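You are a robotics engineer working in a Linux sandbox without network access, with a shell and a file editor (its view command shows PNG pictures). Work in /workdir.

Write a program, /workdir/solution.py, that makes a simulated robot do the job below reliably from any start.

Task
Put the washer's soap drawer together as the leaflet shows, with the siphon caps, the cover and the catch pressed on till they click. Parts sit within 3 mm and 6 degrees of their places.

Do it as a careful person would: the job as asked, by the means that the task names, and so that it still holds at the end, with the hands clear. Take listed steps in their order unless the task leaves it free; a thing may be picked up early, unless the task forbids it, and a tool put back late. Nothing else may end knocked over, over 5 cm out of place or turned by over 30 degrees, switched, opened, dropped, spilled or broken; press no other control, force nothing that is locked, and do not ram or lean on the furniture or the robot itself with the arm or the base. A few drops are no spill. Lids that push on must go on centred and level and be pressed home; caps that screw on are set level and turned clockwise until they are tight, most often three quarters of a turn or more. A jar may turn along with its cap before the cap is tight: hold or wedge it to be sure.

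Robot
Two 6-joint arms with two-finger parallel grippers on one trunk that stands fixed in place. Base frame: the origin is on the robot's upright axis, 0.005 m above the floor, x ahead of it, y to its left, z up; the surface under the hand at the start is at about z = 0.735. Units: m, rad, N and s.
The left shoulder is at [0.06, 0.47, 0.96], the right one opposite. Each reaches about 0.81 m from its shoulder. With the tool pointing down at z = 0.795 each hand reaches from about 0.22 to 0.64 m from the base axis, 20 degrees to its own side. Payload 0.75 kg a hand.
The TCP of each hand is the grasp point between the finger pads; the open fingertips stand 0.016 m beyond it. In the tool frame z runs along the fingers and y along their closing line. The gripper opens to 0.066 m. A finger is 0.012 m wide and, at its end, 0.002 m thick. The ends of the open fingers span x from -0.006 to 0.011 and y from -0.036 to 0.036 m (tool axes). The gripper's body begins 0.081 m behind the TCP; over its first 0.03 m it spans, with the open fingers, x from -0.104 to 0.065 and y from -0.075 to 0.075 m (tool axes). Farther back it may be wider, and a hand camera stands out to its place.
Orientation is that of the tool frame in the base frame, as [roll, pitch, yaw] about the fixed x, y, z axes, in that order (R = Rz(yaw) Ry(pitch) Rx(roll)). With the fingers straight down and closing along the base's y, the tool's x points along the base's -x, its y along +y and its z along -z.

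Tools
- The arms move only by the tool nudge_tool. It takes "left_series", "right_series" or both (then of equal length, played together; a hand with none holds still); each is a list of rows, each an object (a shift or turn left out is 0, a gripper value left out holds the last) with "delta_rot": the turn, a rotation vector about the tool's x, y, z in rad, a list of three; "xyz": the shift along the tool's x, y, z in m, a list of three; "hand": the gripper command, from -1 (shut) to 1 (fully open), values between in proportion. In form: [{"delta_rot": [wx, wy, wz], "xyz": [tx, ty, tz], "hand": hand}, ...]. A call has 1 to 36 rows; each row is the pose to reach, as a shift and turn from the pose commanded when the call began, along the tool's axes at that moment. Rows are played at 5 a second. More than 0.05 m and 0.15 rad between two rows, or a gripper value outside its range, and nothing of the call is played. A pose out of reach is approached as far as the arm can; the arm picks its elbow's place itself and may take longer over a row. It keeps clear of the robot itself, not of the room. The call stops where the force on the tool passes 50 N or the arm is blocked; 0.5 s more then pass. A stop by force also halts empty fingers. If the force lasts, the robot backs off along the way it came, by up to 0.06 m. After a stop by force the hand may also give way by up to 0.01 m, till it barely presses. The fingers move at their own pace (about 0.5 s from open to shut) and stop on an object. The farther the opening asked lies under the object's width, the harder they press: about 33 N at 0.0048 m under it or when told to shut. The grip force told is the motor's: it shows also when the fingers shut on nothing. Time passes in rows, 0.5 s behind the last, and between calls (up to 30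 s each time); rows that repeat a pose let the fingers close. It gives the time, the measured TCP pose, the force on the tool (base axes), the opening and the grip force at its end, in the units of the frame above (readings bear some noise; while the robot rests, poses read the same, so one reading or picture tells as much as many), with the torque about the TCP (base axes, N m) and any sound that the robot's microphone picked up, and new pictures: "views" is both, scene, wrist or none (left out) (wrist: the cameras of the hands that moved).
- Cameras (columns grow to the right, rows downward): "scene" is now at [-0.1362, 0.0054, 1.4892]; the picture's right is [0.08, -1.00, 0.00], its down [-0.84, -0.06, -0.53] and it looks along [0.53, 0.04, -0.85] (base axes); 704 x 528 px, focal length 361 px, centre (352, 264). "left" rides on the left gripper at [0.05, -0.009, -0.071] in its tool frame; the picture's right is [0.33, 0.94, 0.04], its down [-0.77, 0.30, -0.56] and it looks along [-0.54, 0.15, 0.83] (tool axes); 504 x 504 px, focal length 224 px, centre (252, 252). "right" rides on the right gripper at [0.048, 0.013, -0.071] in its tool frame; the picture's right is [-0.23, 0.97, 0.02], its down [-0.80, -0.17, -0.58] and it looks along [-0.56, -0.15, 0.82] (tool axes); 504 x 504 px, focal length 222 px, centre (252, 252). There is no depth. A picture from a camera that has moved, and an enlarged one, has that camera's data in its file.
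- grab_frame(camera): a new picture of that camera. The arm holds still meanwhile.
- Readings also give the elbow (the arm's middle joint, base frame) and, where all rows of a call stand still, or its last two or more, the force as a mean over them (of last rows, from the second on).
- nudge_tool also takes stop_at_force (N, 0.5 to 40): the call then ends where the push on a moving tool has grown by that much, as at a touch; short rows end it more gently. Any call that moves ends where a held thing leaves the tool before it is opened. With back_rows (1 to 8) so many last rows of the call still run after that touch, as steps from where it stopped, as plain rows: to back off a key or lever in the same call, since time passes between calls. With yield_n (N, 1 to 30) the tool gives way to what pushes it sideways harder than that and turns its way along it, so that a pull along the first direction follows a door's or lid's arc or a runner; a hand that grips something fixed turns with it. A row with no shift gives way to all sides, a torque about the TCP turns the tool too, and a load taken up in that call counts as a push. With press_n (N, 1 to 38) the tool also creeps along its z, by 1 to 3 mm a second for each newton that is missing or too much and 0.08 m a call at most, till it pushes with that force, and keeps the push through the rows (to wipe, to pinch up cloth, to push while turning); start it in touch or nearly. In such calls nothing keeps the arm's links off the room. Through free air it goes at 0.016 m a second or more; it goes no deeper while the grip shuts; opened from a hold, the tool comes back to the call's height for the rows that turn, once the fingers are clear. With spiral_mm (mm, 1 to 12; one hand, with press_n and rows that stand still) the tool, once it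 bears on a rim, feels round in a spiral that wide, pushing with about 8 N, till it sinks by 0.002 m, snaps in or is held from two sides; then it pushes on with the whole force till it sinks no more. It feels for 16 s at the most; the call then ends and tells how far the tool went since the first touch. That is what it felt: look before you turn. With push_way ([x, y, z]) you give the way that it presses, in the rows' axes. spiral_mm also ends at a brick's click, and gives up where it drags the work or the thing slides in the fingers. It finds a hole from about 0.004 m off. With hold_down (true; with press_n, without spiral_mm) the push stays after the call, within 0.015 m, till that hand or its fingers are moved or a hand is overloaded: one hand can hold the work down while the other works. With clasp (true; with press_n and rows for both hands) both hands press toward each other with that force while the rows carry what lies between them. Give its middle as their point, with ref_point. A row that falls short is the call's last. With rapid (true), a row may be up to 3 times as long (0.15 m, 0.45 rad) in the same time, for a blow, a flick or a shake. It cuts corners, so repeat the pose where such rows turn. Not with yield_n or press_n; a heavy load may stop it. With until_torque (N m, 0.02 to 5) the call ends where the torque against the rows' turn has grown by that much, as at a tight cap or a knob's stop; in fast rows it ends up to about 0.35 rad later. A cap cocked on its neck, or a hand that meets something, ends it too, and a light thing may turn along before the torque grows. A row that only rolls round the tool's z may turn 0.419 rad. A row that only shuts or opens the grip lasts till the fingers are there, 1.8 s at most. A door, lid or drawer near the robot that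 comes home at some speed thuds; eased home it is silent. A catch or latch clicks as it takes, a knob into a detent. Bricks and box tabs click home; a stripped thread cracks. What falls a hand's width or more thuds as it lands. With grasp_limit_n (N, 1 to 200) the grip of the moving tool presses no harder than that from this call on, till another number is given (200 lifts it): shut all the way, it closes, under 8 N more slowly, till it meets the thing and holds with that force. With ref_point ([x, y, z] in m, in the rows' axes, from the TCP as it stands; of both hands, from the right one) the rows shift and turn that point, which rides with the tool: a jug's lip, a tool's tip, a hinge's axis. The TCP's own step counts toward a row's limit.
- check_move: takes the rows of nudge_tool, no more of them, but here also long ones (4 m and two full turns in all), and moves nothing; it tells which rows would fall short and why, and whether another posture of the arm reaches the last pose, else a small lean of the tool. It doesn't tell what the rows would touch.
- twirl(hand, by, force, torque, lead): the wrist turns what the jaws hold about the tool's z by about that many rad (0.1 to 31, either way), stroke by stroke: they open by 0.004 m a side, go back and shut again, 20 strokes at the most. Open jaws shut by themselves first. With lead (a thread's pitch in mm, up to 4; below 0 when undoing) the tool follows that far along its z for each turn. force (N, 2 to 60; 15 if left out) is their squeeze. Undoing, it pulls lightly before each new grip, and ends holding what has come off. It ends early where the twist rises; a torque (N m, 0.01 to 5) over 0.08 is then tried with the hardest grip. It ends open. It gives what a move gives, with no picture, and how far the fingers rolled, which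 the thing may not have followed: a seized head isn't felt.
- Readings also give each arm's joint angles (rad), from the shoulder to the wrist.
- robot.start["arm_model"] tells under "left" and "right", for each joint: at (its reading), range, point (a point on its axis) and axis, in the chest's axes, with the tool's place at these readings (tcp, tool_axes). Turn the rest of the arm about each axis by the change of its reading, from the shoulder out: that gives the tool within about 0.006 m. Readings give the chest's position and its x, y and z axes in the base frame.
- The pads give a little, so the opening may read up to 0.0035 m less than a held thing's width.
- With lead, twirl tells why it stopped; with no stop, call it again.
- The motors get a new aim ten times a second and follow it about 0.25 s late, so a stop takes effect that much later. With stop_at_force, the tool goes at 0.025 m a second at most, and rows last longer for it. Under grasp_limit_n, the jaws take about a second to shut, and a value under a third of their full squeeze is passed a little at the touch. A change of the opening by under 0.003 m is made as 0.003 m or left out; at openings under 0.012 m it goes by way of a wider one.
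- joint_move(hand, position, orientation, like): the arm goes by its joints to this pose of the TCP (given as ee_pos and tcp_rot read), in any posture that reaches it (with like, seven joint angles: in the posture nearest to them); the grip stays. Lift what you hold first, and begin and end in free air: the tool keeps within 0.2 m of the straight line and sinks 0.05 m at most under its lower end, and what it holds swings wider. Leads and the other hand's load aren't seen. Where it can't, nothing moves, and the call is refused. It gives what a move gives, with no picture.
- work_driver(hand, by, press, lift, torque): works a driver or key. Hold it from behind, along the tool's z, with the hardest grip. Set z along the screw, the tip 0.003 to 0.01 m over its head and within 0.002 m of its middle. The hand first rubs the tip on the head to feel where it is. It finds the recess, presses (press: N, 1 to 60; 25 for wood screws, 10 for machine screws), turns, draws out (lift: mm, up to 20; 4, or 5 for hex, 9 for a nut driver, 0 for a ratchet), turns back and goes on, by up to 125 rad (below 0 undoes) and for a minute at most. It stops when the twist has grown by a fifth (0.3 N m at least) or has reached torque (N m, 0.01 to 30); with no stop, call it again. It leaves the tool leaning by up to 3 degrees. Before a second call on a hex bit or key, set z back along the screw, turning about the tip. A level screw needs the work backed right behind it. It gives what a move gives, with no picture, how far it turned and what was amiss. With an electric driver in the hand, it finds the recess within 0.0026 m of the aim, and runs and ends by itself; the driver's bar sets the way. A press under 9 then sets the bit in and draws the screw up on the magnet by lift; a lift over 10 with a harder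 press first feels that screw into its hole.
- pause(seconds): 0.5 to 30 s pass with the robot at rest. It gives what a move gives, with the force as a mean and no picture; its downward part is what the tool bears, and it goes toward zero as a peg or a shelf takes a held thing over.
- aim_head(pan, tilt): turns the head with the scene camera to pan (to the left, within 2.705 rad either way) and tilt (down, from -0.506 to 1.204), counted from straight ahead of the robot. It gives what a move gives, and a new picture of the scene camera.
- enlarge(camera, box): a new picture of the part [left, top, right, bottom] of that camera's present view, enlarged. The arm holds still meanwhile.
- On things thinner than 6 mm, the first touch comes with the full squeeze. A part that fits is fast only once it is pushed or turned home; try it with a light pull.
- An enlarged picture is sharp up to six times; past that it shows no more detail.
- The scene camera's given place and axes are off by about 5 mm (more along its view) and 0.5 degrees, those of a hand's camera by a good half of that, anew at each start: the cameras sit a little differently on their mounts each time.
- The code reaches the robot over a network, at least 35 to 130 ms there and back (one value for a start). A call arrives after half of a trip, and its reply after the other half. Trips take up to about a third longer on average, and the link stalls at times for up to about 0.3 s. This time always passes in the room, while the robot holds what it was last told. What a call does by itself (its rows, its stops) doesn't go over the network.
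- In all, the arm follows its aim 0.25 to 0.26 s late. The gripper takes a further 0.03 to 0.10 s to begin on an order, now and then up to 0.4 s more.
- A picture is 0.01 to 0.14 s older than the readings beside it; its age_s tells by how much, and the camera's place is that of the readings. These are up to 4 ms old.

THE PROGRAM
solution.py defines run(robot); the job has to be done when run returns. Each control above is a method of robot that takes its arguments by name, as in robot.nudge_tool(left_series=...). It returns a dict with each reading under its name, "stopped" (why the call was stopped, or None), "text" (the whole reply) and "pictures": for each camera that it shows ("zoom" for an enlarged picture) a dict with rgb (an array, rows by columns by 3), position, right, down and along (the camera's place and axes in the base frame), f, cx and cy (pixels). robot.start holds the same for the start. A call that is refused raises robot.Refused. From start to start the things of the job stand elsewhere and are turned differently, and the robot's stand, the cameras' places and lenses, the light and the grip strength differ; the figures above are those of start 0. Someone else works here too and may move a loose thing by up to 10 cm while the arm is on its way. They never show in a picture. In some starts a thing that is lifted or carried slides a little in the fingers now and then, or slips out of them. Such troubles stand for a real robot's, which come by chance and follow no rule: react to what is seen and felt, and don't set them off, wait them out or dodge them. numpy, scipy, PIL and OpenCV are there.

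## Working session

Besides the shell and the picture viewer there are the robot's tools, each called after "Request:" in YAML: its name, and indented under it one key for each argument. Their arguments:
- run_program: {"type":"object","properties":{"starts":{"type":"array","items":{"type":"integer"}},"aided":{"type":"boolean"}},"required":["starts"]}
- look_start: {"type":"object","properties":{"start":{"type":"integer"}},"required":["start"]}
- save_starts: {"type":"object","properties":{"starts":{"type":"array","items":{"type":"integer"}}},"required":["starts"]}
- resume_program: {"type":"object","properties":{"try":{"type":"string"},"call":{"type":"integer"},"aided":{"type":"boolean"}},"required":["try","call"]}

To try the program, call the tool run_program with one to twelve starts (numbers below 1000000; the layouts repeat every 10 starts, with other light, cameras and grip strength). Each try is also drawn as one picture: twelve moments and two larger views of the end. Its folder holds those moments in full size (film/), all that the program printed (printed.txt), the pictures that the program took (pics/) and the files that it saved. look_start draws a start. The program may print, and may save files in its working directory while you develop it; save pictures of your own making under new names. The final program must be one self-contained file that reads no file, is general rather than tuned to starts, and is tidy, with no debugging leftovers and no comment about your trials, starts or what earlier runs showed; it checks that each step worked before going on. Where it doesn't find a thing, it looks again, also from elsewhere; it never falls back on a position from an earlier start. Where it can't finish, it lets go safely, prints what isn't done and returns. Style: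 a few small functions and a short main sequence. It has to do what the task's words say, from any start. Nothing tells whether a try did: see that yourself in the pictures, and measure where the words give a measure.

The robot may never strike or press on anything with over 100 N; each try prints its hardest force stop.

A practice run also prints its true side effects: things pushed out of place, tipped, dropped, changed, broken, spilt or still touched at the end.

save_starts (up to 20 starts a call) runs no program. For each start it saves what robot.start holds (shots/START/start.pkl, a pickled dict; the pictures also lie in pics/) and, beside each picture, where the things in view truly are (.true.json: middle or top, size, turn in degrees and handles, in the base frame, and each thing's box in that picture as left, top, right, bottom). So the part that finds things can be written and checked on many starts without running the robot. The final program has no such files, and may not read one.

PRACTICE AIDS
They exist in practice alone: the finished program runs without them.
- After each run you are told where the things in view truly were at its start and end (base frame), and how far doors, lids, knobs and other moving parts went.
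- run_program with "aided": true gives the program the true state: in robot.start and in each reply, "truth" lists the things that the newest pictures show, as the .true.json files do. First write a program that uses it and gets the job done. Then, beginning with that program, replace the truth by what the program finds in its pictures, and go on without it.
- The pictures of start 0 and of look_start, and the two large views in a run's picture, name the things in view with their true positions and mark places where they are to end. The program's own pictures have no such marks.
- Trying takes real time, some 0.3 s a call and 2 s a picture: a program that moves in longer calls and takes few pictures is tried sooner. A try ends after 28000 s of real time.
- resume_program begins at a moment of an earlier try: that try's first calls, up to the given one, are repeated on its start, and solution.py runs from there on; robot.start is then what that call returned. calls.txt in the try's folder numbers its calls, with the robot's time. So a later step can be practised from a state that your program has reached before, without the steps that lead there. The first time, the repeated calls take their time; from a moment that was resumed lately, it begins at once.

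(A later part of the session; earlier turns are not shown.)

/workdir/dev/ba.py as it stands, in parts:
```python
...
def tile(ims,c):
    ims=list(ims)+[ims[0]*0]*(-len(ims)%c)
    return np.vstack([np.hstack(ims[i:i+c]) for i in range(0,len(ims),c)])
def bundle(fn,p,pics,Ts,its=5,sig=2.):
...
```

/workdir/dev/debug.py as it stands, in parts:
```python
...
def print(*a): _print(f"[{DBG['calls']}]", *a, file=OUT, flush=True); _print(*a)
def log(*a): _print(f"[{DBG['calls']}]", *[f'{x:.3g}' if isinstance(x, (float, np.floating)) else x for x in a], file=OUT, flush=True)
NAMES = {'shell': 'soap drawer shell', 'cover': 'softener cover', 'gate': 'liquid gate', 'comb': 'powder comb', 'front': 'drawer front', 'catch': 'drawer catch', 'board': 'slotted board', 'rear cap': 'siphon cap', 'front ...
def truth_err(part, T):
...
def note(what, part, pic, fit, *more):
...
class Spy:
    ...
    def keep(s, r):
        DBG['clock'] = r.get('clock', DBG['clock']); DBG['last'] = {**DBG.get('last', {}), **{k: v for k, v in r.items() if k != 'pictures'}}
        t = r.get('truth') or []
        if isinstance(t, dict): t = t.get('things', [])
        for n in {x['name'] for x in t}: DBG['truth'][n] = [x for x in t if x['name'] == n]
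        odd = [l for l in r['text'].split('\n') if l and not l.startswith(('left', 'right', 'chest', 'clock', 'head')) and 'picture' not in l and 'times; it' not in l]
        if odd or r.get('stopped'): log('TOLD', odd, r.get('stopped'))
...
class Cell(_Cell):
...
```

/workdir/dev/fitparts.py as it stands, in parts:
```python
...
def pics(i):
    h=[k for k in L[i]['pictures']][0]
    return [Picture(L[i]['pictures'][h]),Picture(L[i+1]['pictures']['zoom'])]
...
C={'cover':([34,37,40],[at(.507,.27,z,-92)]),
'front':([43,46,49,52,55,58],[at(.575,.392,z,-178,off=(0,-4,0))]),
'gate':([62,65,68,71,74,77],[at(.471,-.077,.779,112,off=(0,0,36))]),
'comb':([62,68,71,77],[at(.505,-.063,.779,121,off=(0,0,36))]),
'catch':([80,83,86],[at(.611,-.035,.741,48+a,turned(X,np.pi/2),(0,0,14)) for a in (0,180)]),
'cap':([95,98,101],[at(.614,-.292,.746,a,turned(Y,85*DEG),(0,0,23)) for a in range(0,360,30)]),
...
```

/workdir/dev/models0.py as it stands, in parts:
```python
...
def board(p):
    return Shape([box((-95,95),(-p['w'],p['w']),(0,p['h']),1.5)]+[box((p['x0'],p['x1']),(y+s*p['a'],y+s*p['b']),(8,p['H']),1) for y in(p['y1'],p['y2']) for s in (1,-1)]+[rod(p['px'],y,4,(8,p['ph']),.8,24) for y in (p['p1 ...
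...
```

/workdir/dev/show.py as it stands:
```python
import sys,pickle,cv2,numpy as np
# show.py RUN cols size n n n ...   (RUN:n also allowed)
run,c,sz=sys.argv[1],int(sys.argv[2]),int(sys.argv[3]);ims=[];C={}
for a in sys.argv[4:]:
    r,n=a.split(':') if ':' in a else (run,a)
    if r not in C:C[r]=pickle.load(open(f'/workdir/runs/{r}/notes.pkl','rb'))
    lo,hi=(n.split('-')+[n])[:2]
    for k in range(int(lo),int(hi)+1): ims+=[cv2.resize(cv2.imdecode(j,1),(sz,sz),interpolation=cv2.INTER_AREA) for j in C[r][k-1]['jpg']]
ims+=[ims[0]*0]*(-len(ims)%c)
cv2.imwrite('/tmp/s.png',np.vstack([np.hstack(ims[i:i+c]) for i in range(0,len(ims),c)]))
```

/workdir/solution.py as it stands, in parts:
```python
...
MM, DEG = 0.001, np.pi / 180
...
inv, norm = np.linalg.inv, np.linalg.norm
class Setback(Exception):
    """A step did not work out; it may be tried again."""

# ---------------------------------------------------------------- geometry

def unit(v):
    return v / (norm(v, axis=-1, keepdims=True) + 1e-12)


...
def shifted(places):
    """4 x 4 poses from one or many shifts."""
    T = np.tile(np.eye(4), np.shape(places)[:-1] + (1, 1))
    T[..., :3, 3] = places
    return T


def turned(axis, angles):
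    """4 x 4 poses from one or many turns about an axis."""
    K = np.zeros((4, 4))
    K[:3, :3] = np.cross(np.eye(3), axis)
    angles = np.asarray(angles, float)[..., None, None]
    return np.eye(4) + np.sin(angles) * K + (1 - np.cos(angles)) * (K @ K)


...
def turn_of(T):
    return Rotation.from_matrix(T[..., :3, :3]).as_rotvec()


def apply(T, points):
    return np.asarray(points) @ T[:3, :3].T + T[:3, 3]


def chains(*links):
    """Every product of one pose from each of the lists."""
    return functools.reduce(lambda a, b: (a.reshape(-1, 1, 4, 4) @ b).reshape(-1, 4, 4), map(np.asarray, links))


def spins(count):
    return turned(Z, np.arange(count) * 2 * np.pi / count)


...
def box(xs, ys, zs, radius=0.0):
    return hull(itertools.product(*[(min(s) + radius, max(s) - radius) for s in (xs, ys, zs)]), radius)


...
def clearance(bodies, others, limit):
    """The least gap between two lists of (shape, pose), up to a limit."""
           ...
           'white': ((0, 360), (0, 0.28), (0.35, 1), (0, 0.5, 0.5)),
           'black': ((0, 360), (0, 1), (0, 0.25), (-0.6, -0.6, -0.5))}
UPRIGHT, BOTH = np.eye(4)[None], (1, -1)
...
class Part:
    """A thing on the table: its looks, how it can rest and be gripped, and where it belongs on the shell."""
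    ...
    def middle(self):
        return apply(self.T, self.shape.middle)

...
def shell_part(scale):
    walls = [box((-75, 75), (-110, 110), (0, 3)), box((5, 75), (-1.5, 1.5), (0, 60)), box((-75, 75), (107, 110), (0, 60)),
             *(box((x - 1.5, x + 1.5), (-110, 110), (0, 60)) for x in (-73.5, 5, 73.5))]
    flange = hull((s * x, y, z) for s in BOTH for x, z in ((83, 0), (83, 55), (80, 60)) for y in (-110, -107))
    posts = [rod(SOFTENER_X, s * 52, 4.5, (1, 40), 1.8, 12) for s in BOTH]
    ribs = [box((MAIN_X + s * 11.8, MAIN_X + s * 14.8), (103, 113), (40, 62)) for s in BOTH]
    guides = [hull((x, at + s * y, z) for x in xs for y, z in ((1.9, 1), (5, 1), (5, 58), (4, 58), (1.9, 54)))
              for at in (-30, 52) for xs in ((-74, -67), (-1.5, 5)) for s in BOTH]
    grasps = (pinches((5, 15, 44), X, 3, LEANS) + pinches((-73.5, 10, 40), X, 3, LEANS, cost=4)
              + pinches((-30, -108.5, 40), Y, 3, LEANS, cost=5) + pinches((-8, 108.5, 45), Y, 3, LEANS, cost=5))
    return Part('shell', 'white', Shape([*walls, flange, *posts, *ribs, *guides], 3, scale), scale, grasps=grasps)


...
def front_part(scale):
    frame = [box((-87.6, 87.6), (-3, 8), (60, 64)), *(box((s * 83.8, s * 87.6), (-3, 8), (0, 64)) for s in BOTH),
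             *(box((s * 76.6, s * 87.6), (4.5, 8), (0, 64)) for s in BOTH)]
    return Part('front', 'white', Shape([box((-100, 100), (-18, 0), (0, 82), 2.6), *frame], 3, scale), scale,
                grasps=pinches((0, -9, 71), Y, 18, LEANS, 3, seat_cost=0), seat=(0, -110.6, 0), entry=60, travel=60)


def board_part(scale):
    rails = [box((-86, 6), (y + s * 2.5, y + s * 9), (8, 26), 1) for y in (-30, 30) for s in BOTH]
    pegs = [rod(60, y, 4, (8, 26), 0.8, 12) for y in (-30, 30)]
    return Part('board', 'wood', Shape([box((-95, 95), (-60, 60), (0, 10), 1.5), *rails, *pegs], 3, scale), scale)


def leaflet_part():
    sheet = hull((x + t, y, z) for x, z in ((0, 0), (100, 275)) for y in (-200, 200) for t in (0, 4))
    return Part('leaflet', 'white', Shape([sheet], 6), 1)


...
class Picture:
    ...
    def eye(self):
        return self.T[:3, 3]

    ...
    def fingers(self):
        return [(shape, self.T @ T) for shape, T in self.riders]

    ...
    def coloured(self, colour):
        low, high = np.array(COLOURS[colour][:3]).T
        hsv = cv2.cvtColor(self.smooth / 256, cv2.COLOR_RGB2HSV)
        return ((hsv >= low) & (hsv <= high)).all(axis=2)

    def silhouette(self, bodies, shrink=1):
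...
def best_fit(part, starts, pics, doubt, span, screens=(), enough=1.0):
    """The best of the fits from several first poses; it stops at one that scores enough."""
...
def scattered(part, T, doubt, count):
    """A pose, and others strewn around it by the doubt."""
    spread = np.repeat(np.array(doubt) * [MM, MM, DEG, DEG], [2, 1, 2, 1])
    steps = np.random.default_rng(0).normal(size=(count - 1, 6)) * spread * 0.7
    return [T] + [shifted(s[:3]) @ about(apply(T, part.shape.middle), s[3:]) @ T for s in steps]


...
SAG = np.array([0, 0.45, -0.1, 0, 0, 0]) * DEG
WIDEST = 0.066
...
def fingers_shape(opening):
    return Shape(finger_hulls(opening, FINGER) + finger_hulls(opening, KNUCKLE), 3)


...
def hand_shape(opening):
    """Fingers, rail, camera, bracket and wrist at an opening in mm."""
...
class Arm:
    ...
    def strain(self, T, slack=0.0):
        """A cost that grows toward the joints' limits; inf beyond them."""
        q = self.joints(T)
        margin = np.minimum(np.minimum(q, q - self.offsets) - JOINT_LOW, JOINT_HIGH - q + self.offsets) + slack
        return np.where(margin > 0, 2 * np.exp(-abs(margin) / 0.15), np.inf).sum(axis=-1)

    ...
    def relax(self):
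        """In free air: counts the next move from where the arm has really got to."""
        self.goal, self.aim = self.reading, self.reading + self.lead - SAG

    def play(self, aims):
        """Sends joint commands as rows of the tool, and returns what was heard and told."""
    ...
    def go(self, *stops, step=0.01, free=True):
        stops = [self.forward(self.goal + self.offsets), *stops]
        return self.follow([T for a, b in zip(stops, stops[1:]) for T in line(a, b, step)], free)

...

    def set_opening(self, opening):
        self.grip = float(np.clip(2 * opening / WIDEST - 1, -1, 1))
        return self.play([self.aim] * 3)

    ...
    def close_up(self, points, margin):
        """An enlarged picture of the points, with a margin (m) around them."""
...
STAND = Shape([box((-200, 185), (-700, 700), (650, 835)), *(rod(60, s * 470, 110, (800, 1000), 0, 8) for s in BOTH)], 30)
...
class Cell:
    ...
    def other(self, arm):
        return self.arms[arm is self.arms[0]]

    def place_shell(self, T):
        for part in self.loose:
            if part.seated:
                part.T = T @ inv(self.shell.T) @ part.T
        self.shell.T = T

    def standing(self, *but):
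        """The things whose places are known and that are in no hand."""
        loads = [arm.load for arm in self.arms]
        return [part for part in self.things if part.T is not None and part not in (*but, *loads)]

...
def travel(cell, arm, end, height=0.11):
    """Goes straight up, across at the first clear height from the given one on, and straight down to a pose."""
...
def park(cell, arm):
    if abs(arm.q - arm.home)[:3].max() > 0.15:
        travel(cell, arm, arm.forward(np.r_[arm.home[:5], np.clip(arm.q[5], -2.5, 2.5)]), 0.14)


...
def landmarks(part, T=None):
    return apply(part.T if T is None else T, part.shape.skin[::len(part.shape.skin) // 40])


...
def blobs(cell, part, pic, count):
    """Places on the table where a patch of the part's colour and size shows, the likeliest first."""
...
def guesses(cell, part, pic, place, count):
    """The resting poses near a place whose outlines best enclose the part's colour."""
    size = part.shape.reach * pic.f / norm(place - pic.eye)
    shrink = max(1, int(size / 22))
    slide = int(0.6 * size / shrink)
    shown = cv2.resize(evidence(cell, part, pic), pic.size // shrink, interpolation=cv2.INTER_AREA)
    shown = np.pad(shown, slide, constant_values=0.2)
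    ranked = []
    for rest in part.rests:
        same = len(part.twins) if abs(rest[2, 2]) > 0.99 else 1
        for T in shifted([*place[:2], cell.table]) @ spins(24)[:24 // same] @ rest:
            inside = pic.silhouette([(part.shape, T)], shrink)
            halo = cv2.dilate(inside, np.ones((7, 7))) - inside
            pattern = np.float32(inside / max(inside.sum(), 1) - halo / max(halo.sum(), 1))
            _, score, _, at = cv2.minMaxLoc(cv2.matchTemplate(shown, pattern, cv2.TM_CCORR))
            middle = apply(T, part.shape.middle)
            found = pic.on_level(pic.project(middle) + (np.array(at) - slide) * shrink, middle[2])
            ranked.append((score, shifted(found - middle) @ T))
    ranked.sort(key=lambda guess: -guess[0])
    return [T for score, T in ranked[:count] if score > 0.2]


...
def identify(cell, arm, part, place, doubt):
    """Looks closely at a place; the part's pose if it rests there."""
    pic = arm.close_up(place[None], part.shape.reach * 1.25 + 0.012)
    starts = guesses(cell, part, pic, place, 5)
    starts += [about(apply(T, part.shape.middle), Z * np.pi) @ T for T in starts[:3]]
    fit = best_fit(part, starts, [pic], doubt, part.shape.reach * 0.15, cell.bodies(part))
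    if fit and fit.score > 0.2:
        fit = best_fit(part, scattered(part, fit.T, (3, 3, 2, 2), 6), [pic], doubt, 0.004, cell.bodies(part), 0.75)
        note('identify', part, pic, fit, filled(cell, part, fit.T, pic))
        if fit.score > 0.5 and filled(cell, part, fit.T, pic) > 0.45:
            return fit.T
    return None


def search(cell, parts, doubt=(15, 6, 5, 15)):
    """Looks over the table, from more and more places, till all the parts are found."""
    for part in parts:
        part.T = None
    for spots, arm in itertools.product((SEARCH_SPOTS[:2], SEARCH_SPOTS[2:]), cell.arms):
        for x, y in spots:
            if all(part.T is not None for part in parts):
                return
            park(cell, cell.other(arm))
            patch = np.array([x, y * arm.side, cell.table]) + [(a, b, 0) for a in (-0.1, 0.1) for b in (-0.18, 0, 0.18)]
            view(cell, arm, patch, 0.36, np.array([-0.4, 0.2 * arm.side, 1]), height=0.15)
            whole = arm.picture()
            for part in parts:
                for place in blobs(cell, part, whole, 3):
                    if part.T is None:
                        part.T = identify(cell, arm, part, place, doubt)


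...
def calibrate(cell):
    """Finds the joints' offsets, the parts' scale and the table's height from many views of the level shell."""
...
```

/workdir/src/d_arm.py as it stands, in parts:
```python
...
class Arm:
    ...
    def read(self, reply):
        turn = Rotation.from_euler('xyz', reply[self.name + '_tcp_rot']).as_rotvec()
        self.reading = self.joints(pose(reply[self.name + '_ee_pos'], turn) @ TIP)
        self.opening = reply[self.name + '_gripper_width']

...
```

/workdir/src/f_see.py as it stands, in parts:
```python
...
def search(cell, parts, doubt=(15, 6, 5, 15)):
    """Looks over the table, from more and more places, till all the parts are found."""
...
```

Request:
run_program:
  starts: [0]
  aided: true

```text
start 0: the program ran to its end; ended at 175 s after 87 calls; force stops 0; side effects: none; picture: runs/012_start0/film.png
truly, at the start (base frame, m): soap drawer shell middle [0.507, 0.119, 0.765], turned 96.0 degrees; liquid gate middle [0.471, -0.077, 0.779], turned 112.0 degrees; powder comb middle [0.505, -0.063, 0.779], turned 121.0 degrees; drawer front middle [0.575, 0.392, 0.774], turned -178.0 degrees; siphon cap middle [0.614, -0.292, 0.746], turned -49.0 degrees; siphon cap middle [0.71, -0.248, 0.746], turned -24.0 degrees; softener cover middle [0.507, 0.27, 0.748], turned -92.0 degrees; drawer catch middle [0.611, -0.035, 0.741], turned 48.0 degrees; slotted board middle [0.511, -0.102, 0.748], turned -68.0 degrees
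truly, at the end (base frame, m): soap drawer shell middle [0.507, 0.119, 0.765], turned 96.0 degrees; liquid gate middle [0.471, -0.077, 0.779], turned 112.0 degrees; powder comb middle [0.505, -0.063, 0.779], turned 121.0 degrees; drawer front middle [0.575, 0.392, 0.774], turned -178.0 degrees; siphon cap middle [0.614, -0.292, 0.746], turned -49.0 degrees; siphon cap middle [0.71, -0.248, 0.746], turned -24.0 degrees; softener cover middle [0.507, 0.27, 0.748], turned -92.0 degrees; drawer catch middle [0.611, -0.035, 0.741], turned 48.0 degrees; slotted board middle [0.511, -0.102, 0.748], turned -68.0 degrees; leaflet middle [0.859, 0.008, 0.878], turned -92.0 degrees
missing ['leaflet']
```

```bash
cd /workdir && cat runs/012_start0/out.txt | cut -c1-260 | head -70
```

```text
[3] TOLD ['taken'] None
[4] #1 identify shell 0.59/857 err[ -1   1 -14] yaw 96/96 tilt 2/0 0.942
[6] #2 fingers  0.77/117  [ 3.42  0.94 -5.87]
[7] #3 sighting  0.67/1055 
[9] #4 sighting  0.74/1023 
[11] #5 sighting  0.70/975 
[13] #6 sighting  0.51/969 
[15] #7 sighting  0.80/964 
[17] #8 sighting  0.78/993 
[19] #9 sighting  0.71/961 
[22] #10 fingers  0.86/134  [-1.08  0.1   3.14]
[23] #11 sighting  0.90/992 
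[25] #12 sighting  0.84/986 
[28] #13 sighting  0.88/903 
[30] #14 sighting  0.90/962 
[33] #15 sighting  0.77/1118 
[35] #16 sighting  0.85/976 
[37] #17 sighting  0.85/965 
[37] calibrated  [ 0.51  0.06 -0.17 -0.35 -1.71 -0.17  0.03  0.44 -0.66  1.02  0.58 -1.32] [0.96 0.51 0.12 0.73 1.68] [0.36 0.65 2.22 0.97 0.92 0.67 1.16 0.76 1.09 1.05 0.79 1.32 0.62 0.7 ]
[40] TOLD ['taken'] None
[40] #18 leaf  0.23/323 
[43] TOLD ['taken'] None
[43] #19 leaf  0.20/328 
[46] TOLD ['taken'] None
[47] #20 identify board 0.68/382 err[ 6  3 -1] yaw -68/-68 tilt 1/0 0.719
[49] #21 identify front 0.52/135 err[ 402 -386   -1] yaw -88/-178 tilt 3/0 0.899
[50] #22 identify cover 0.47/109 err[-8  1  1] yaw -98/-92 tilt 5/0 0.931
[51] #23 identify cover 0.36/144 err[ 18 -17  20] yaw 109/-92 tilt 15/0 0.906
[53] #24 identify comb 0.29/208 err[ 15   6 -22] yaw -62/121 tilt 10/0 0.979
[54] #25 identify comb 0.56/423 err[323 -55 -14] yaw 177/121 tilt 3/0 0.729
[55] #26 identify gate 0.74/173 err[ 5  2 -2] yaw 112/112 tilt 0/0 0.971
[56] #27 identify rear cap 0.34/106 err[204  51   5] yaw 2/-24 tilt 176/85 0.922
[57] #28 identify rear cap 0.34/106 err[258  57  -8] yaw 85/-24 tilt 86/85 0.958
[58] #29 identify rear cap 0.36/110 err[194  77   7] yaw -179/-24 tilt 2/85 0.914
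[59] #30 identify front cap 0.36/110 err[192  77   8] yaw 14/-24 tilt 2/85 0.915
[60] #31 identify front cap 0.34/106 err[257  57  -8] yaw 80/-24 tilt 86/85 0.953
[61] #32 identify front cap 0.30/106 err[160  57  -7] yaw 174/-24 tilt 84/85 0.898
[62] #33 identify catch 0.72/166 err[5 2 0] yaw 51/48 tilt 96/90 0.934
[64] TOLD ['taken'] None
[67] #34 identify cover 0.37/325 err[ 365 -368    0] yaw -68/-92 tilt 5/0 0.494
[68] #35 identify rear cap 0.82/105 err[7 4 0] yaw 11/-49 tilt 84/85 0.976
[69] #36 identify front cap 0.26/100 err[157 121  -7] yaw 177/-24 tilt 87/85 0.894
[70] #37 identify front cap 0.25/95 err[240 154  -6] yaw -177/-24 tilt 84/85 0.805
[71] #38 identify front cap 0.25/100 err[154 119  -4] yaw -174/-24 tilt 83/85 0.9
[74] TOLD ['taken'] None
[75] #39 identify cover 0.81/394 err[ 2  4 -4] yaw 88/-92 tilt 1/0 0.922
[76] #40 identify front cap 0.50/34 err[156 171  -2] yaw 54/-24 tilt 82/85 0.472
[80] TOLD ['taken'] None
[86] TOLD ['taken'] None
[87] #41 identify front cap 0.82/112 err[ 6  6 -2] yaw 81/-24 tilt 84/85 0.991
[87] missing ['leaflet']
[87] end real 110 cpu 20 clock 174.7
```

```bash
cd /workdir && python dev/show.py 012_start0 3 504 18 19 20 24 6 13
```

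```text
(no output)
```

View /tmp/s.png

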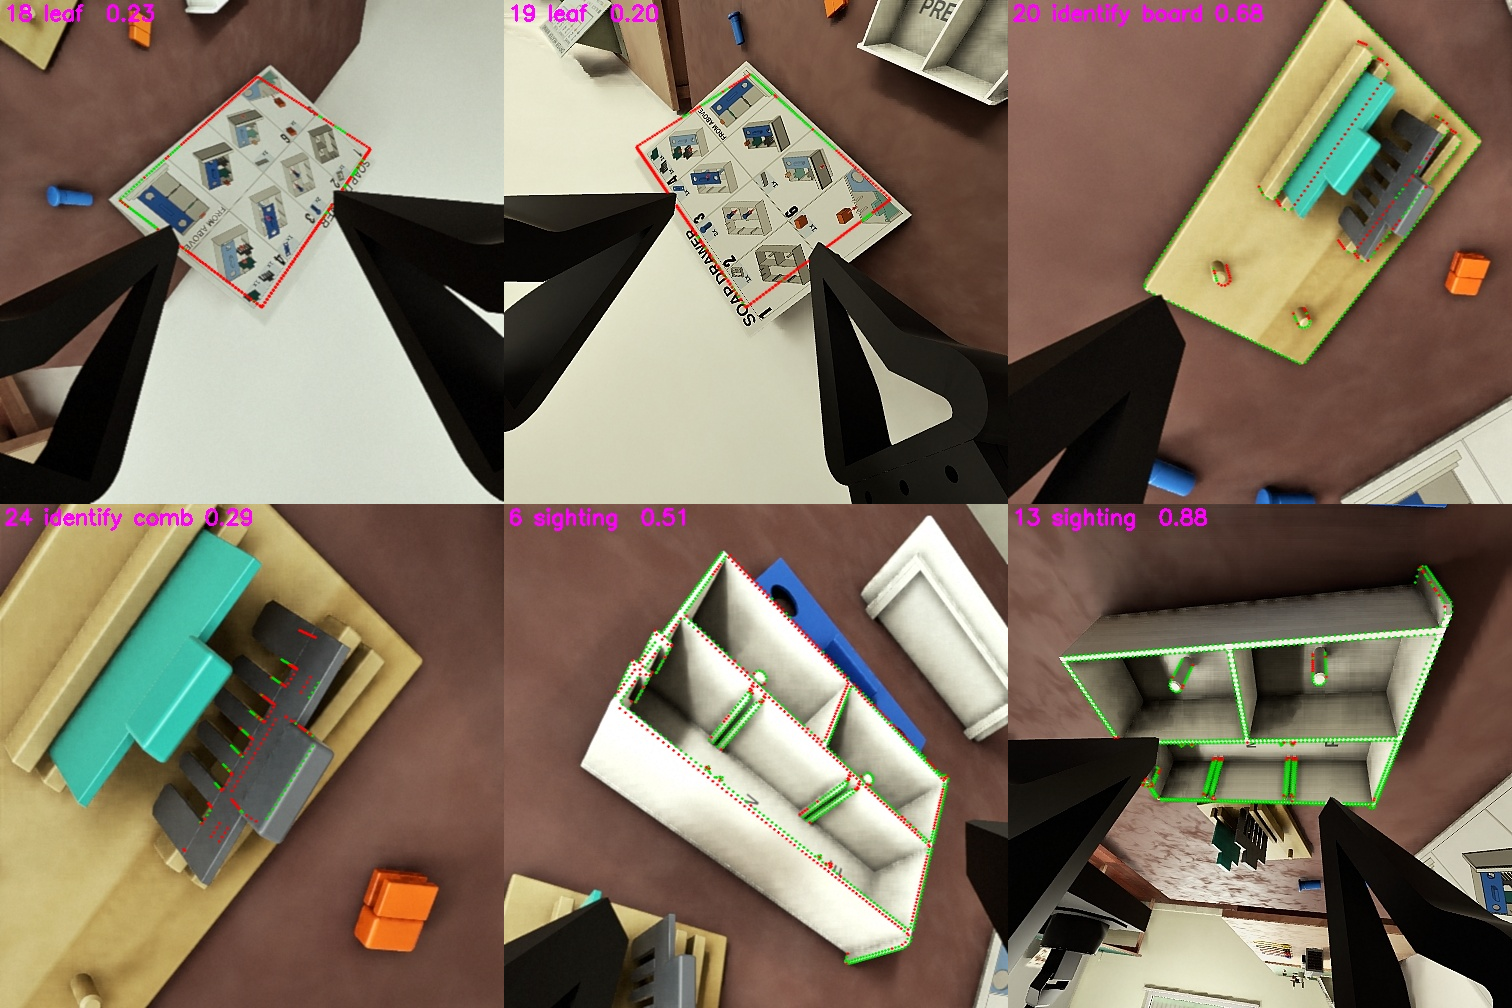

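```bash
cd /workdir && python - <<'E'
import json,glob
for i in range(10):
    for f in sorted(glob.glob(f'shots/{i}/pics/*.true.json')+glob.glob(f'shots/{i+10}/pics/*.true.json')):
        t=[t for t in json.load(open(f))['things'] if t['name']=='leaflet']
        if t: print(i,{k:v for k,v in t[0].items() if k not in('box','name')});break
E
cat > /tmp/b.py <<'E'
import sys;sys.argv=['x']
exec(open('dev/fitparts.py').read())
idx,T0=C['board'];S=board(P['board']);pp=[pics(i) for i in idx]
Ts=[max((search(S,T,p,15) for T in T0),key=lambda f:f.score).T for p in pp]
bundle(board,P['board'],pp,Ts,7)
E
python /tmp/b.py
```

```text
[0.85 0.61 0.76 0.61 0.54 0.73 0.58 0.5 ]
w=59.90(0.0), h=9.44(0.2), x0=-84.64(0.1), x1=4.86(0.1), a=2.34(0.0), b=8.83(0.0), H=26.02(0.1), y1=30.01(0.1), y2=-30.00(0.1), px=59.83(0.1), ph=24.41(0.3), p1=31.79(0.1), p2=-32.03(0.1)
```

```bash
cd /workdir && cat > dev/ed.py <<'E'
def sub(f,a,b,n=1):
    f='/workdir/'+(f if '/' in f else 'src/'+f+'.py');s=open(f).read()
    assert s.count(a)>=1 and (n!=1 or s.count(a)==1),(f,s.count(a),a[:60]);open(f,'w').write(s.replace(a,b))
def cut(f,a,b,new):
    f='/workdir/'+(f if '/' in f else 'src/'+f+'.py');s=open(f).read();i=s.index(a);j=s.index(b,i+1) if b else len(s);open(f,'w').write(s[:i]+new+s[j:])
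E
python - <<'E'
exec(open('/workdir/dev/ed.py').read())
cut('b_parts',"    walls = [box","    flange =",'''    walls = [box((-74, 74), (-109, 109), (0.2, 3)), box((5, 74), (-1.5, 1.5), (1, 60)), box((-75, 75), (107, 110), (0, 60)),
             *(box((x - 1.5, x + 1.5), (-109, 109), (0, 60)) for x in (-73.5, 5, 73.5))]
''')
sub('b_parts',"box((-86, 6), (y + s * 2.5, y + s * 9)","box((-85, 5), (y + s * 2.3, y + s * 8.9)")
sub('b_parts',"(8, 26), 0.8, 12) for y in (-30, 30)]","(8, 24), 0.8, 12) for y in (-32, 32)]")
sub('b_parts',"""    frame = [box((-87.6, 87.6), (-3, 8), (60, 64)), *(box((s * 83.8, s * 87.6), (-3, 8), (0, 64)) for s in BOTH),
             *(box((s * 76.6, s * 87.6), (4.5, 8), (0, 64)) for s in BOTH)]""","""    frame = [box((-87.6, 87.6), (-3, 8), (60, 64)), *(box((s * 83.8, s * 87.6), (-3, 8), (0, 61)) for s in BOTH),
             *(box((s * 76.6, s * 85), (4.5, 8), (0, 61)) for s in BOTH)]""")
sub('b_parts',"           'black':","           'print': ((0, 360), (0, 0.28), (0.35, 1), (0, 0.5, 0.5)),\n           'black':")
sub('b_parts',"Part('leaflet', 'white'","Part('leaflet', 'print'")
sub('b_parts',"((0, 0), (100, 275)) for y in (-200, 200)","((0, 0), (110, 287)) for y in (-215, 215)")
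sub('c_fit',"""        return ((hsv >= low) & (hsv <= high)).all(axis=2)
""","""        shown = ((hsv >= low) & (hsv <= high)).all(axis=2)
        if colour == 'print':
            window = np.ones((int(self.f / 14) | 1,) * 2)
            ink = cv2.morphologyEx(hsv[..., 2], cv2.MORPH_BLACKHAT, np.ones((7, 7))) > 0.05
            shown = np.all([cv2.morphologyEx(np.uint8(m), cv2.MORPH_CLOSE, window) for m in (shown, ink)], axis=0)
        return shown
""")
sub('e_cell',"    def standing(self","""    def ground(self, part, place):
        \"\"\"The height on which a part rests at a place.\"\"\"
        board = self.board
        if board.T is not None and part is not board and (abs(apply(inv(board.T), place)) < board.shape.high)[:2].all():
            return self.table + 0.01
        return self.table

    def standing(self""")
sub('f_see',"shifted([*place[:2], cell.table])","shifted([*place[:2], cell.ground(part, place)])")
sub('f_see',"the part's pose if it rests there","the part's fit if it rests there")
sub('f_see',"            return fit.T\n","            return fit\n")
cut('f_see',"            for part in parts:\n                for place","# ------",'''            for part in [part for part in parts if part.T is None]:
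                score = 0
                for place in blobs(cell, part, whole, 3):
                    fit = identify(cell, arm, part, place, doubt) if score < 0.65 else None
                    if fit and fit.score > score:
                        part.T, score = fit.T, fit.score


''')
sub('dev/debug.py',"and 'picture' not in l","and 'picture' not in l and l != 'taken'")
sub('dev/debug.py',"'front cap': 'siphon cap'}","'front cap': 'siphon cap', 'leaflet': 'leaflet'}")
E
cat > src/g_plan.py <<'E'
# ---------------------------------------------------------------- planning grasps

SKEWS = np.array([0, 12, -12, 24, -24]) * DEG           # sideways leans of a hand that takes a far part
REGRASP_COST = 4


def posture_costs(cell, part, tools):
    """Per place, grasp and arm: the cost of holding the hand there, the things around aside."""
    foot = np.stack([hand_shape(round(width / MM) + 8).foot(tools[:, i]) for i, width in enumerate(part.widths)], axis=1)
    room = foot - cell.table
    common = np.where(room > 1.2 * MM, np.exp(-abs(room) / 0.004), np.inf) + 3 * (1 + tools[..., 2, 2]) + part.grasp_costs
    above = shifted(Z * 0.06) @ tools
    return np.stack([common + np.maximum(arm.strain(tools), arm.strain(above)) for arm in cell.arms], axis=-1)


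def crowding(bodies, others, least, ample):
    """A cost that is 0 with ample room around the bodies, and inf with less than the least."""
    gap = clearance(bodies, [*others, (STAND, np.eye(4))], ample)
    return 4 * ((ample - gap) / (ample - least)) ** 2 if gap >= least else np.inf


def hand_crowding(cell, part, tool, opening):
    hand = hand_shape(round(opening / MM))
    return crowding([(hand, tool), (hand, tool @ shifted(-Z * 0.03))], cell.bodies(part), 1.5 * MM, 0.01)


def resting_places(cell, part):
    """Poses in which the part could be laid down on free bits of the table."""
    def drawbacks(spot):
        probe = np.array([[*spot, cell.table + 0.006]])
        return -min(shape.gap(apply(inv(T), probe), part.shape.reach + 0.07) for shape, T in others)

    others = [*cell.bodies(part), (STAND, np.eye(4))]
    steps = sorted(itertools.product(np.arange(-2, 3) * 0.03, repeat=2), key=norm)
    spots = [min(np.add(steps, (x, s * y)), key=drawbacks)
             for x, y in ((0.33, 0.06), (0.34, 0.2), (0.38, 0.36), (0.48, 0.15), (0.53, 0.34)) for s in BOTH]
    return chains(shifted([[*spot, cell.table] for spot in spots]), spins(12), part.rests)


class Move:
    """The first move of the cheapest way to get a part to one of the goals, by way of the table if need be."""

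    def __init__(self, cell, part, goals, goal_costs):
        starts, stops = part.T @ part.twins, resting_places(cell, part)
        starts = shifted(Z * max(0, cell.table - part.shape.foot(part.T))) @ starts
        takes = np.concatenate([starts[:, None] @ part.grasps @ turned(X, skew) for skew in SKEWS])
        places = np.concatenate([np.tile(starts, (len(SKEWS), 1, 1)), stops, goals])
        tools = np.concatenate([takes, places[len(takes):, None] @ part.grasps])
        first, last = len(takes), len(takes) + len(stops)
        skews = np.pad(np.repeat(SKEWS, len(starts)), (0, len(places) - first))
        costs = posture_costs(cell, part, tools) + 14 * abs(skews)[:, None, None]
        costs[last:] += goal_costs[..., None]
        openings = np.minimum(part.widths + 0.009 + 0.03 * abs(skews)[:, None], WIDEST)
        checked = set()
        while True:
            self.cost, way = self.cheapest_way(costs, first, last)
            if not np.isfinite(self.cost):
                raise Setback(f'no grasp gets the {part.name} to its place')
            fresh = {step[:2] for step in way} - checked
            if not fresh:
                break
            for p, g in fresh:
                costs[p, g] += hand_crowding(cell, part, tools[p, g], openings[p, g])
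                if first <= p < last and p not in checked:
                    costs[p] += crowding([(part.shape, places[p])], cell.bodies(part), 0.012, 0.025)
                checked |= {p, (p, g)}
        (p, g, a), (to, _, _) = way[:2]
        self.part, self.arm, self.width, self.opening = part, cell.arms[a], part.widths[g], openings[p, g]
        self.twin, self.grasp, self.skew = part.twins[p % len(starts)], part.grasps[g], skews[p]
        self.place, self.final = places[to], to >= last
        note('plan', part, None, None, self.arm.name, self.cost, len(checked), [(int(p >= last), int(g), int(a), round(float(costs[p, g, a]), 1), int(np.arccos(-tools[p, g, 2, 2].clip(-1, 1)) / DEG), places[p, :2, 3]) for p, g, a in way], self.skew)

    @staticmethod
    def cheapest_way(costs, first, last):
        """The cost and the (place, grasp, arm) steps of the best way from a start, over stops, to a goal."""
        onward = [np.r_[np.full(last, np.inf), np.zeros(len(costs) - last)]]
        held = []
        for _ in range(4):
            held.append((costs + onward[-1][:, None, None]).min(axis=0))
            onward.append(onward[0].copy())
            onward[-1][first:last] = REGRASP_COST + (costs[first:last] + held[-1]).min(axis=(1, 2))
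        totals = (costs[:first] + held[-1]).min(axis=(1, 2))
        way, p = [], totals.argmin()
        while held and p < last:
            g, a = np.unravel_index((costs[p] + held.pop()).argmin(), costs.shape[1:])
            to = (costs[:, g, a] + onward[len(held)]).argmin()
            way, p = way + [(p, g, a), (to, g, a)], to
        return totals.min(), way


def seating_move(cell, part):
    goals = cell.shell.T @ shifted(Z * (part.entry - part.travel)) @ part.seat @ part.twins
    return Move(cell, part, goals, np.tile(part.seat_costs, (len(goals), 1)))


def station_costs(cell, stations):
    """For poses of the shell: how awkward it is to seat the parts that are still loose."""
    total = np.zeros(len(stations))
    for part in cell.loose:
        if not part.seated and part.T is not None:
            grasps = chains([part.seat], part.twins[::1 + len(part.twins) // 8], part.grasps[part.seat_costs == 0])
            tools = stations[:, None] @ grasps
            costs = [arm.strain(tools) + 3 * (1 + tools[..., 2, 2]) + 2 * (arm.side * part.middle[1] < 0)
                     for arm in cell.arms]
            total += np.min(costs, axis=(0, 2))
    return total


def station_move(cell):
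    """The move that brings the shell within easy reach; None if it stands well enough."""
    shell, front = cell.shell, cell.loose[-1]
    turns = np.arange(-6, 6) * 30 * DEG
    places = [(x, y, cell.table) for x in np.arange(0.3, 0.47, 0.025) for y in np.arange(-0.15, 0.16, 0.025)]
    stations = np.vstack([[shell.T], chains(shifted(places), turned(Z, turns + turn_of(shell.T)[2]))])
    costs = station_costs(cell, stations) + 4 * norm(stations[:, :3, 3] - shell.T[:3, 3], axis=1)
    costs[1:] += 2 + 0.6 * np.tile(abs(turns), len(places))
    others = cell.bodies(shell, *(part for part in cell.loose if part.seated))
    for i in np.argsort(costs)[:600]:
        bodies = [(shell.shape, stations[i]), (front.shape, stations[i] @ front.seat)]
        costs[i] += crowding(bodies, others, 0.008 if i else 0.002, 0.035) - 100
    best = [i for i in np.argsort(costs)[:25] if costs[i] < 0]
    note('station', None, None, None, costs[0] + 100, [(round(costs[i] + 100, 1), stations[i, :2, 3], int(turn_of(stations[i])[2] / DEG)) for i in best[:3]])
    if not best or best[0] == 0:
        return None
    return Move(cell, shell, stations[best], np.repeat(costs[best, None] + 100, len(shell.grasps), axis=1))


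E
cat > src/h_handle.py <<'E'
# ---------------------------------------------------------------- taking and putting down

def measure(cell, part, T, pics, doubt=(3, 3, 3, 3), tries=10):
    """The part's fit near a pose; first poses farther off are tried where it does not fit at once."""
    screens = cell.bodies(part) + [body for arm in cell.arms for body in arm.bodies(arm.T)[1:] if arm.load is not part]
    screens += [(fingers_shape(round(arm.opening / MM)), arm.T) for arm in cell.arms]
    fit = best_fit(part, scattered(part, T, doubt, tries), pics, doubt, doubt[0] * 1.5 * MM, screens, 0.65)
    note('measure', part, None, fit, 'moved', (apply(fit.T, part.shape.middle) - apply(T, part.shape.middle)) / MM, turn_of(fit.T @ inv(T)) / DEG)
    return fit


def relocate(cell, arm, part, doubt):
    """Measures a resting part anew from where the camera is."""
    fit = measure(cell, part, part.T, [arm.close_up(landmarks(part), 3 * doubt[0] * MM)], doubt)
    if fit.score < 0.4:
        part.T = None
        raise Setback(f'the {part.name} is not where it was')
    if part is cell.shell:
        cell.place_shell(fit.T)
    part.T = fit.T


def regard_load(cell, arm, doubt=(3, 3, 5, 5)):
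    """Measures how the part sits in the hand."""
    part, T = arm.load, arm.T @ arm.hold
    fit = measure(cell, part, T, [arm.close_up(landmarks(part, T), 0.008)], doubt)
    if fit.score < 0.3:
        raise Setback(f'the {part.name} does not sit in the hand as it should')
    arm.hold = inv(arm.T) @ fit.T


def take(cell, move):
    part, arm = move.part, move.arm
    grasp = move.twin @ move.grasp @ turned(X, move.skew)
    park(cell, cell.other(arm))
    arm.set_opening(move.opening + 0.014)
    travel(cell, arm, part.T @ grasp @ shifted(-Z * 0.06))
    relocate(cell, arm, part, (6, 4, 3, 6))
    arm.go(part.T @ grasp @ shifted(-Z * 0.028))
    relocate(cell, arm, part, (2, 2, 2, 2))
    arm.set_opening(move.opening)
    arm.go(part.T @ grasp @ shifted(-Z * 0.02))
    arm.go(part.T @ grasp @ shifted(-Z * 0.016), part.T @ grasp @ shifted(-Z * 0.004), step=0.004)
    arm.go(part.T @ grasp, step=0.002)
    note('at grasp', part, None, None, (inv(part.T @ grasp) @ arm.T)[:3, 3] / MM)
    arm.set_opening(0)
    note('closed', part, None, None, arm.opening / MM, move.width / MM)
    if abs(arm.opening - move.width) > 0.005:
        raise Setback(f'the fingers missed the {part.name}')
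    arm.load, arm.hold = part, inv(move.grasp)
    arm.go(shifted(Z * 0.025) @ arm.T, step=0.005)
    regard_load(cell, arm)


def release(arm):
    """Takes the load off the arm, opens a little and backs out along the fingers."""
    arm.unload()
    if arm.load:
        arm.load.T = arm.T @ arm.hold
    arm.set_opening(arm.opening + 0.011)
    arm.load = None
    arm.go(arm.T @ shifted(-Z * 0.035), step=0.006)


def put_down(cell, arm, place):
    travel(cell, arm, shifted(Z * 0.025) @ place @ inv(arm.hold), 0.025)
    regard_load(cell, arm)
    arm.go(shifted(Z * 0.008) @ place @ inv(arm.hold), step=0.005)
    arm.go(shifted(-Z * 0.005) @ place @ inv(arm.hold), step=0.002, free=False)
    note('down', None, None, None, (arm.T @ arm.hold - place)[:3, 3] / MM)
    release(arm)


E
python - <<'E'
exec(open('/workdir/dev/ed.py').read())
sub('d_arm',"    def set_opening(",'''    def unload(self):
        """Stops pushing on what the hand touches."""
        self.play([self.reading + self.lead - SAG])
        self.relax()

    def set_opening(''')
E
cat > dev/exp1.py <<'E'
@guarded
def run(robot):
    cell = Cell(robot)
    calibrate(cell)
    search(cell, [p for p in cell.things if p is not cell.shell])
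    log(DBG['truth'].get('leaflet'))
    print('missing', [p.name for p in cell.things if p.T is None])
    move = station_move(cell)
    take(cell, move); put_down(cell, move.arm, move.place)
    for part in cell.loose[1:]:
        try:
            move = seating_move(cell, part); arm = move.arm; back = part.T @ move.twin
            take(cell, move)
            T = shifted([.42, .2*arm.side, .95]) @ turned(Z, -arm.side*70*DEG) @ turned(Y, 125*DEG) @ turned(Z, .7)
            travel(cell, arm, T); regard_load(cell, arm)
            o = cell.other(arm); P = arm.T @ arm.hold
            for d in ([.3, -arm.side, -.3], [-.8, -arm.side, -.2]):
                tool = None
                for roll in range(0, 360, 30):
                    z = -unit(np.array(d)); x = unit(np.cross(z, Z)); C = np.eye(4); C[:3, :3] = np.array([x, np.cross(z, x), z]).T
                    t = shifted(apply(P, part.shape.middle) - z * .22) @ C @ turned(Z, roll*DEG) @ turned(X, -20*DEG) @ inv(o.mount)
                    if hand_shape(66).foot(t) > cell.table + .1 and (tool is None or o.strain(t) < o.strain(tool)): tool = t
                if tool is None or not np.isfinite(o.strain(tool)): log('noview'); continue
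                travel(cell, o, tool); measure(cell, part, P, [o.close_up(landmarks(part, P), .01)], (8, 8, 4, 4))
            park(cell, o); put_down(cell, arm, back)
        except Setback as e:
            log('setback', e); break
E
cat src/*.py dev/debug.py dev/exp1.py > solution.py
```

```text
(no output)
```

Request:
run_program:
  starts: [0]
  aided: true

```text
start 0: the program ran to its end; ended at 384 s after 175 calls; force stops 0; side effects: none; picture: runs/013_start0/film.png
truly, at the start (base frame, m): soap drawer shell middle [0.507, 0.119, 0.765], turned 96.0 degrees; liquid gate middle [0.471, -0.077, 0.779], turned 112.0 degrees; powder comb middle [0.505, -0.063, 0.779], turned 121.0 degrees; drawer front middle [0.575, 0.392, 0.774], turned -178.0 degrees; siphon cap middle [0.614, -0.292, 0.746], turned -49.0 degrees; siphon cap middle [0.71, -0.248, 0.746], turned -24.0 degrees; softener cover middle [0.507, 0.27, 0.748], turned -92.0 degrees; drawer catch middle [0.611, -0.035, 0.741], turned 48.0 degrees; slotted board middle [0.511, -0.102, 0.748], turned -68.0 degrees
truly, at the end (base frame, m): soap drawer shell middle [0.298, -0.051, 0.765], turned 6.0 degrees; liquid gate middle [0.471, -0.077, 0.779], turned 112.0 degrees; powder comb middle [0.505, -0.063, 0.779], turned 121.0 degrees; drawer front middle [0.575, 0.392, 0.774], turned -178.0 degrees; siphon cap middle [0.614, -0.292, 0.746], turned -49.0 degrees; softener cover middle [0.511, 0.268, 0.748], turned -92.0 degrees; drawer catch middle [0.611, -0.035, 0.741], turned 48.0 degrees; slotted board middle [0.511, -0.102, 0.748], turned -68.0 degrees; leaflet middle [0.859, 0.008, 0.878], turned -92.0 degrees
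missing []
```

```bash
cd /workdir && cat runs/013_start0/out.txt | cut -c1-260 | tail -n +19 | head -90
```

```text
[38] #19 sighting  0.90/1043 
[38] calibrated  [ 0.62 -0.08  0.09 -0.34 -1.74 -0.23 -0.09  0.2  -0.29  1.04  0.43 -1.46] [0.96 0.51 0.12 0.73 1.69] [0.28 0.27 2.2  1.24 0.64 1.07 1.09 1.02 2.01 1.02 0.55 0.4  1.08 0.92]
[44] #20 identify leaflet 0.47/231 err[143 -22   7] yaw 162/-92 tilt 7/0 0.52
[45] #21 identify board 0.74/379 err[ 4  3 -1] yaw -67/-68 tilt 0/0 0.717
[46] #22 identify front 0.51/142 err[ 203 -477   -4] yaw -82/-178 tilt 9/0 0.876
[47] #23 identify front 0.48/135 err[ 380 -386    4] yaw -77/-178 tilt 9/0 0.892
[48] #24 identify front 0.45/167 err[ 199 -444    0] yaw -94/-178 tilt 3/0 0.947
[49] #25 identify cover 0.82/116 err[ 0  5 -3] yaw 89/-92 tilt 0/0 0.936
[50] #26 identify comb 0.31/225 err[ 12   6 -17] yaw -60/121 tilt 12/0 0.982
[51] #27 identify comb 0.37/306 err[392  48 -10] yaw -174/121 tilt 4/0 0.431
[52] #28 identify comb 0.28/199 err[365  51  -9] yaw 26/121 tilt 8/0 0.499
[53] #29 identify gate 0.74/173 err[ 3  2 -2] yaw 113/112 tilt 0/0 0.969
[54] #30 identify rear cap 0.41/88 err[191  79   6] yaw 24/-24 tilt 3/85 0.905
[55] #31 identify rear cap 0.39/87 err[186  79   9] yaw -19/-24 tilt 2/85 0.904
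[56] #32 identify rear cap 0.34/106 err[254  59  -9] yaw 79/-24 tilt 86/85 0.954
[57] #33 identify front cap 0.39/87 err[189  79   8] yaw 168/-24 tilt 3/85 0.902
[58] #34 identify front cap 0.40/87 err[186  79   9] yaw -19/-24 tilt 3/85 0.896
[59] #35 identify front cap 0.32/106 err[254  59  -9] yaw 80/-24 tilt 86/85 0.954
[60] #36 identify catch 0.73/163 err[ 3  3 -1] yaw 51/48 tilt 96/90 0.932
[63] #37 identify leaflet 0.40/287 err[-56 -47 -23] yaw -18/-92 tilt 2/0 0.706
[64] #38 identify leaflet 0.46/178 err[ -43 -140  -10] yaw 95/-92 tilt 11/0 0.712
[65] #39 identify leaflet 0.37/72 err[-38 197  -9] yaw -20/-92 tilt 10/0 0.364
[69] #40 identify rear cap 0.68/106 err[ 9  7 -7] yaw 66/-49 tilt 88/85 0.981
[70] #41 identify front cap 0.28/96 err[197 160   2] yaw -157/-24 tilt 77/85 0.891
[71] #42 identify front cap 0.27/96 err[203 165  -5] yaw -168/-24 tilt 84/85 0.883
[77] #43 identify leaflet 0.74/45 err[-142   -6   -4] yaw 178/-92 tilt 1/0 0.532
[79] #44 identify comb 0.51/204 err[ 13 -16 -13] yaw -58/121 tilt 11/0 0.64
[80] #45 identify comb 0.19/392 err[129 433  -9] yaw 60/121 tilt 6/0 0.318
[92] #46 identify front cap 0.83/112 err[ 4  6 -2] yaw 79/-24 tilt 84/85 0.99
[92] [{'name': 'leaflet', 'centre': [0.859, 0.008, 0.878], 'size': [0.452, 0.207, 0.285], 'yaw': -92.0, 'tilt': 0, 'foot_top_z': [0.735, 1.02]}]
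[92] missing []
[92] station  115 [(np.float64(5.3), array([ 0.3 , -0.08]), 6), (np.float64(5.3), array([ 0.3 , -0.05]), 6), (np.float64(5.4), array([ 0.33, -0.08]), -173)]
[92] plan shell left 5.87 4 [(0, 4, 1, 0.3, 14, array([0.51, 0.12])), (1, 4, 1, 5.6, 14, array([ 0.3 , -0.05]))] 0
[96] #47 measure shell 0.79/774 err[ 2  3 -1] yaw 96/96 tilt 0/0 moved [0.24 0.03 0.02] [ 0.07  0.01 -0.07]
[98] #48 measure shell 0.76/656 err[2 3 0] yaw 96/96 tilt 0/0 moved [0.07 0.24 0.76] [ 0.01 -0.05 -0.05]
[102] at grasp shell [-0.42 -0.44 -0.19]
[103] closed shell 2.3 2.88
[105] #49 measure shell 0.80/420 err[ 2  3 -1] yaw 96/96 tilt 1/1 moved [-0.32 -0.26 -0.44] [-0.38  0.36 -0.06]
[108] #50 measure shell 0.80/419 err[ 2  2 -1] yaw 6/6 tilt 1/1 moved [0.17 0.06 0.  ] [ 0.03 -0.21 -0.01]
[110] down  [-0.06 -0.75 -0.23]
[113] plan front cap right 3.43 27 [(0, 7, 0, 2.3, 39, array([ 0.73, -0.23])), (1, 7, 0, 1.1, 44, array([ 0.34, -0.1 ]))] 0
[118] #51 measure front cap 0.79/108 err[3 6 0] yaw 80/-24 tilt 84/85 moved [-0.91 -0.63  1.69] [ 0.33 -0.14  0.33]
[120] #52 measure front cap 0.76/109 err[3 6 0] yaw 80/-24 tilt 84/85 moved [ 0.15 -0.13  0.07] [-0.1   0.02 -0.03]
[124] at grasp front cap [0.35 1.74 0.66]
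[125] closed front cap 23.2 25
[127] #53 measure front cap 0.75/106 err[4 5 1] yaw -18/-19 tilt 84/84 moved [-0.51  0.62  0.52] [-0.33 -0.12  2.38]
[130] #54 measure front cap 0.69/106 err[4 2 0] yaw -136/-137 tilt 29/29 moved [ 0.14  0.19 -0.09] [ 0.08 -0.1   0.54]
[133] #55 measure front cap 0.65/95 err[ 2  1 -2] yaw -132/-137 tilt 30/29 moved [-1.46 -1.8  -1.39] [ 1.1  -1.08  3.69]
[133] noview
[137] #56 measure front cap 0.75/106 err[4 6 1] yaw -20/-22 tilt 84/84 moved [-0.08 -0.06  0.24] [0.01 0.23 0.19]
[139] down  [2.77 1.34 2.1 ]
[142] plan cover left 1.88 12 [(0, 4, 1, 0.4, 15, array([0.51, 0.27])), (1, 4, 1, 1.4, 15, array([ 0.34, -0.05]))] 0
[147] #57 measure cover 0.88/219 err[ 0  2 -1] yaw 89/-92 tilt 0/0 moved [ 0.39 -2.2   2.14] [-0.16  0.36  0.01]
[149] #58 measure cover 0.86/182 err[ 1  2 -1] yaw 89/-92 tilt 0/0 moved [ 0.25  0.19 -0.07] [-0.15  0.06  0.06]
[153] at grasp cover [ 0.15  0.22 -0.32]
[154] closed cover 10.4 11.5
[156] #59 measure cover 0.82/137 err[1 2 0] yaw 89/-92 tilt 1/0 moved [0.15 0.01 0.11] [-0.03 -0.23  0.  ]
[159] #60 measure cover 0.77/137 err[1 3 0] yaw -6/174 tilt 45/45 moved [ 0.04  0.03 -0.08] [-0.19 -0.15  0.19]
[162] #61 measure cover 0.55/404 err[1 5 3] yaw -7/174 tilt 44/45 moved [0.43 2.35 2.73] [-0.36  1.09 -1.4 ]
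[162] noview
[166] #62 measure cover 0.83/138 err[1 3 0] yaw 89/-92 tilt 1/0 moved [ 0.18 -0.01  0.01] [-0.49  0.12 -0.19]
[168] down  [ 3.84 -2.09  2.24]
[171] plan comb right 4.72 51 [(0, 13, 0, 3.3, 34, array([ 0.52, -0.08])), (1, 13, 0, 1.4, 45, array([ 0.27, -0.08]))] 0
[175] #63 measure comb 0.31/349 err[ 16 -14 -11] yaw -59/121 tilt 12/0 moved [2.54 2.24 2.06] [-0.96 -0.69 -0.56]
[175] setback the comb is not where it was
[175] end real 254 cpu 28 clock 383.8
```

```bash
cd /workdir && python dev/show.py 013_start0 3 504 54 55 61 63 26 37
```

```text
(no output)
```

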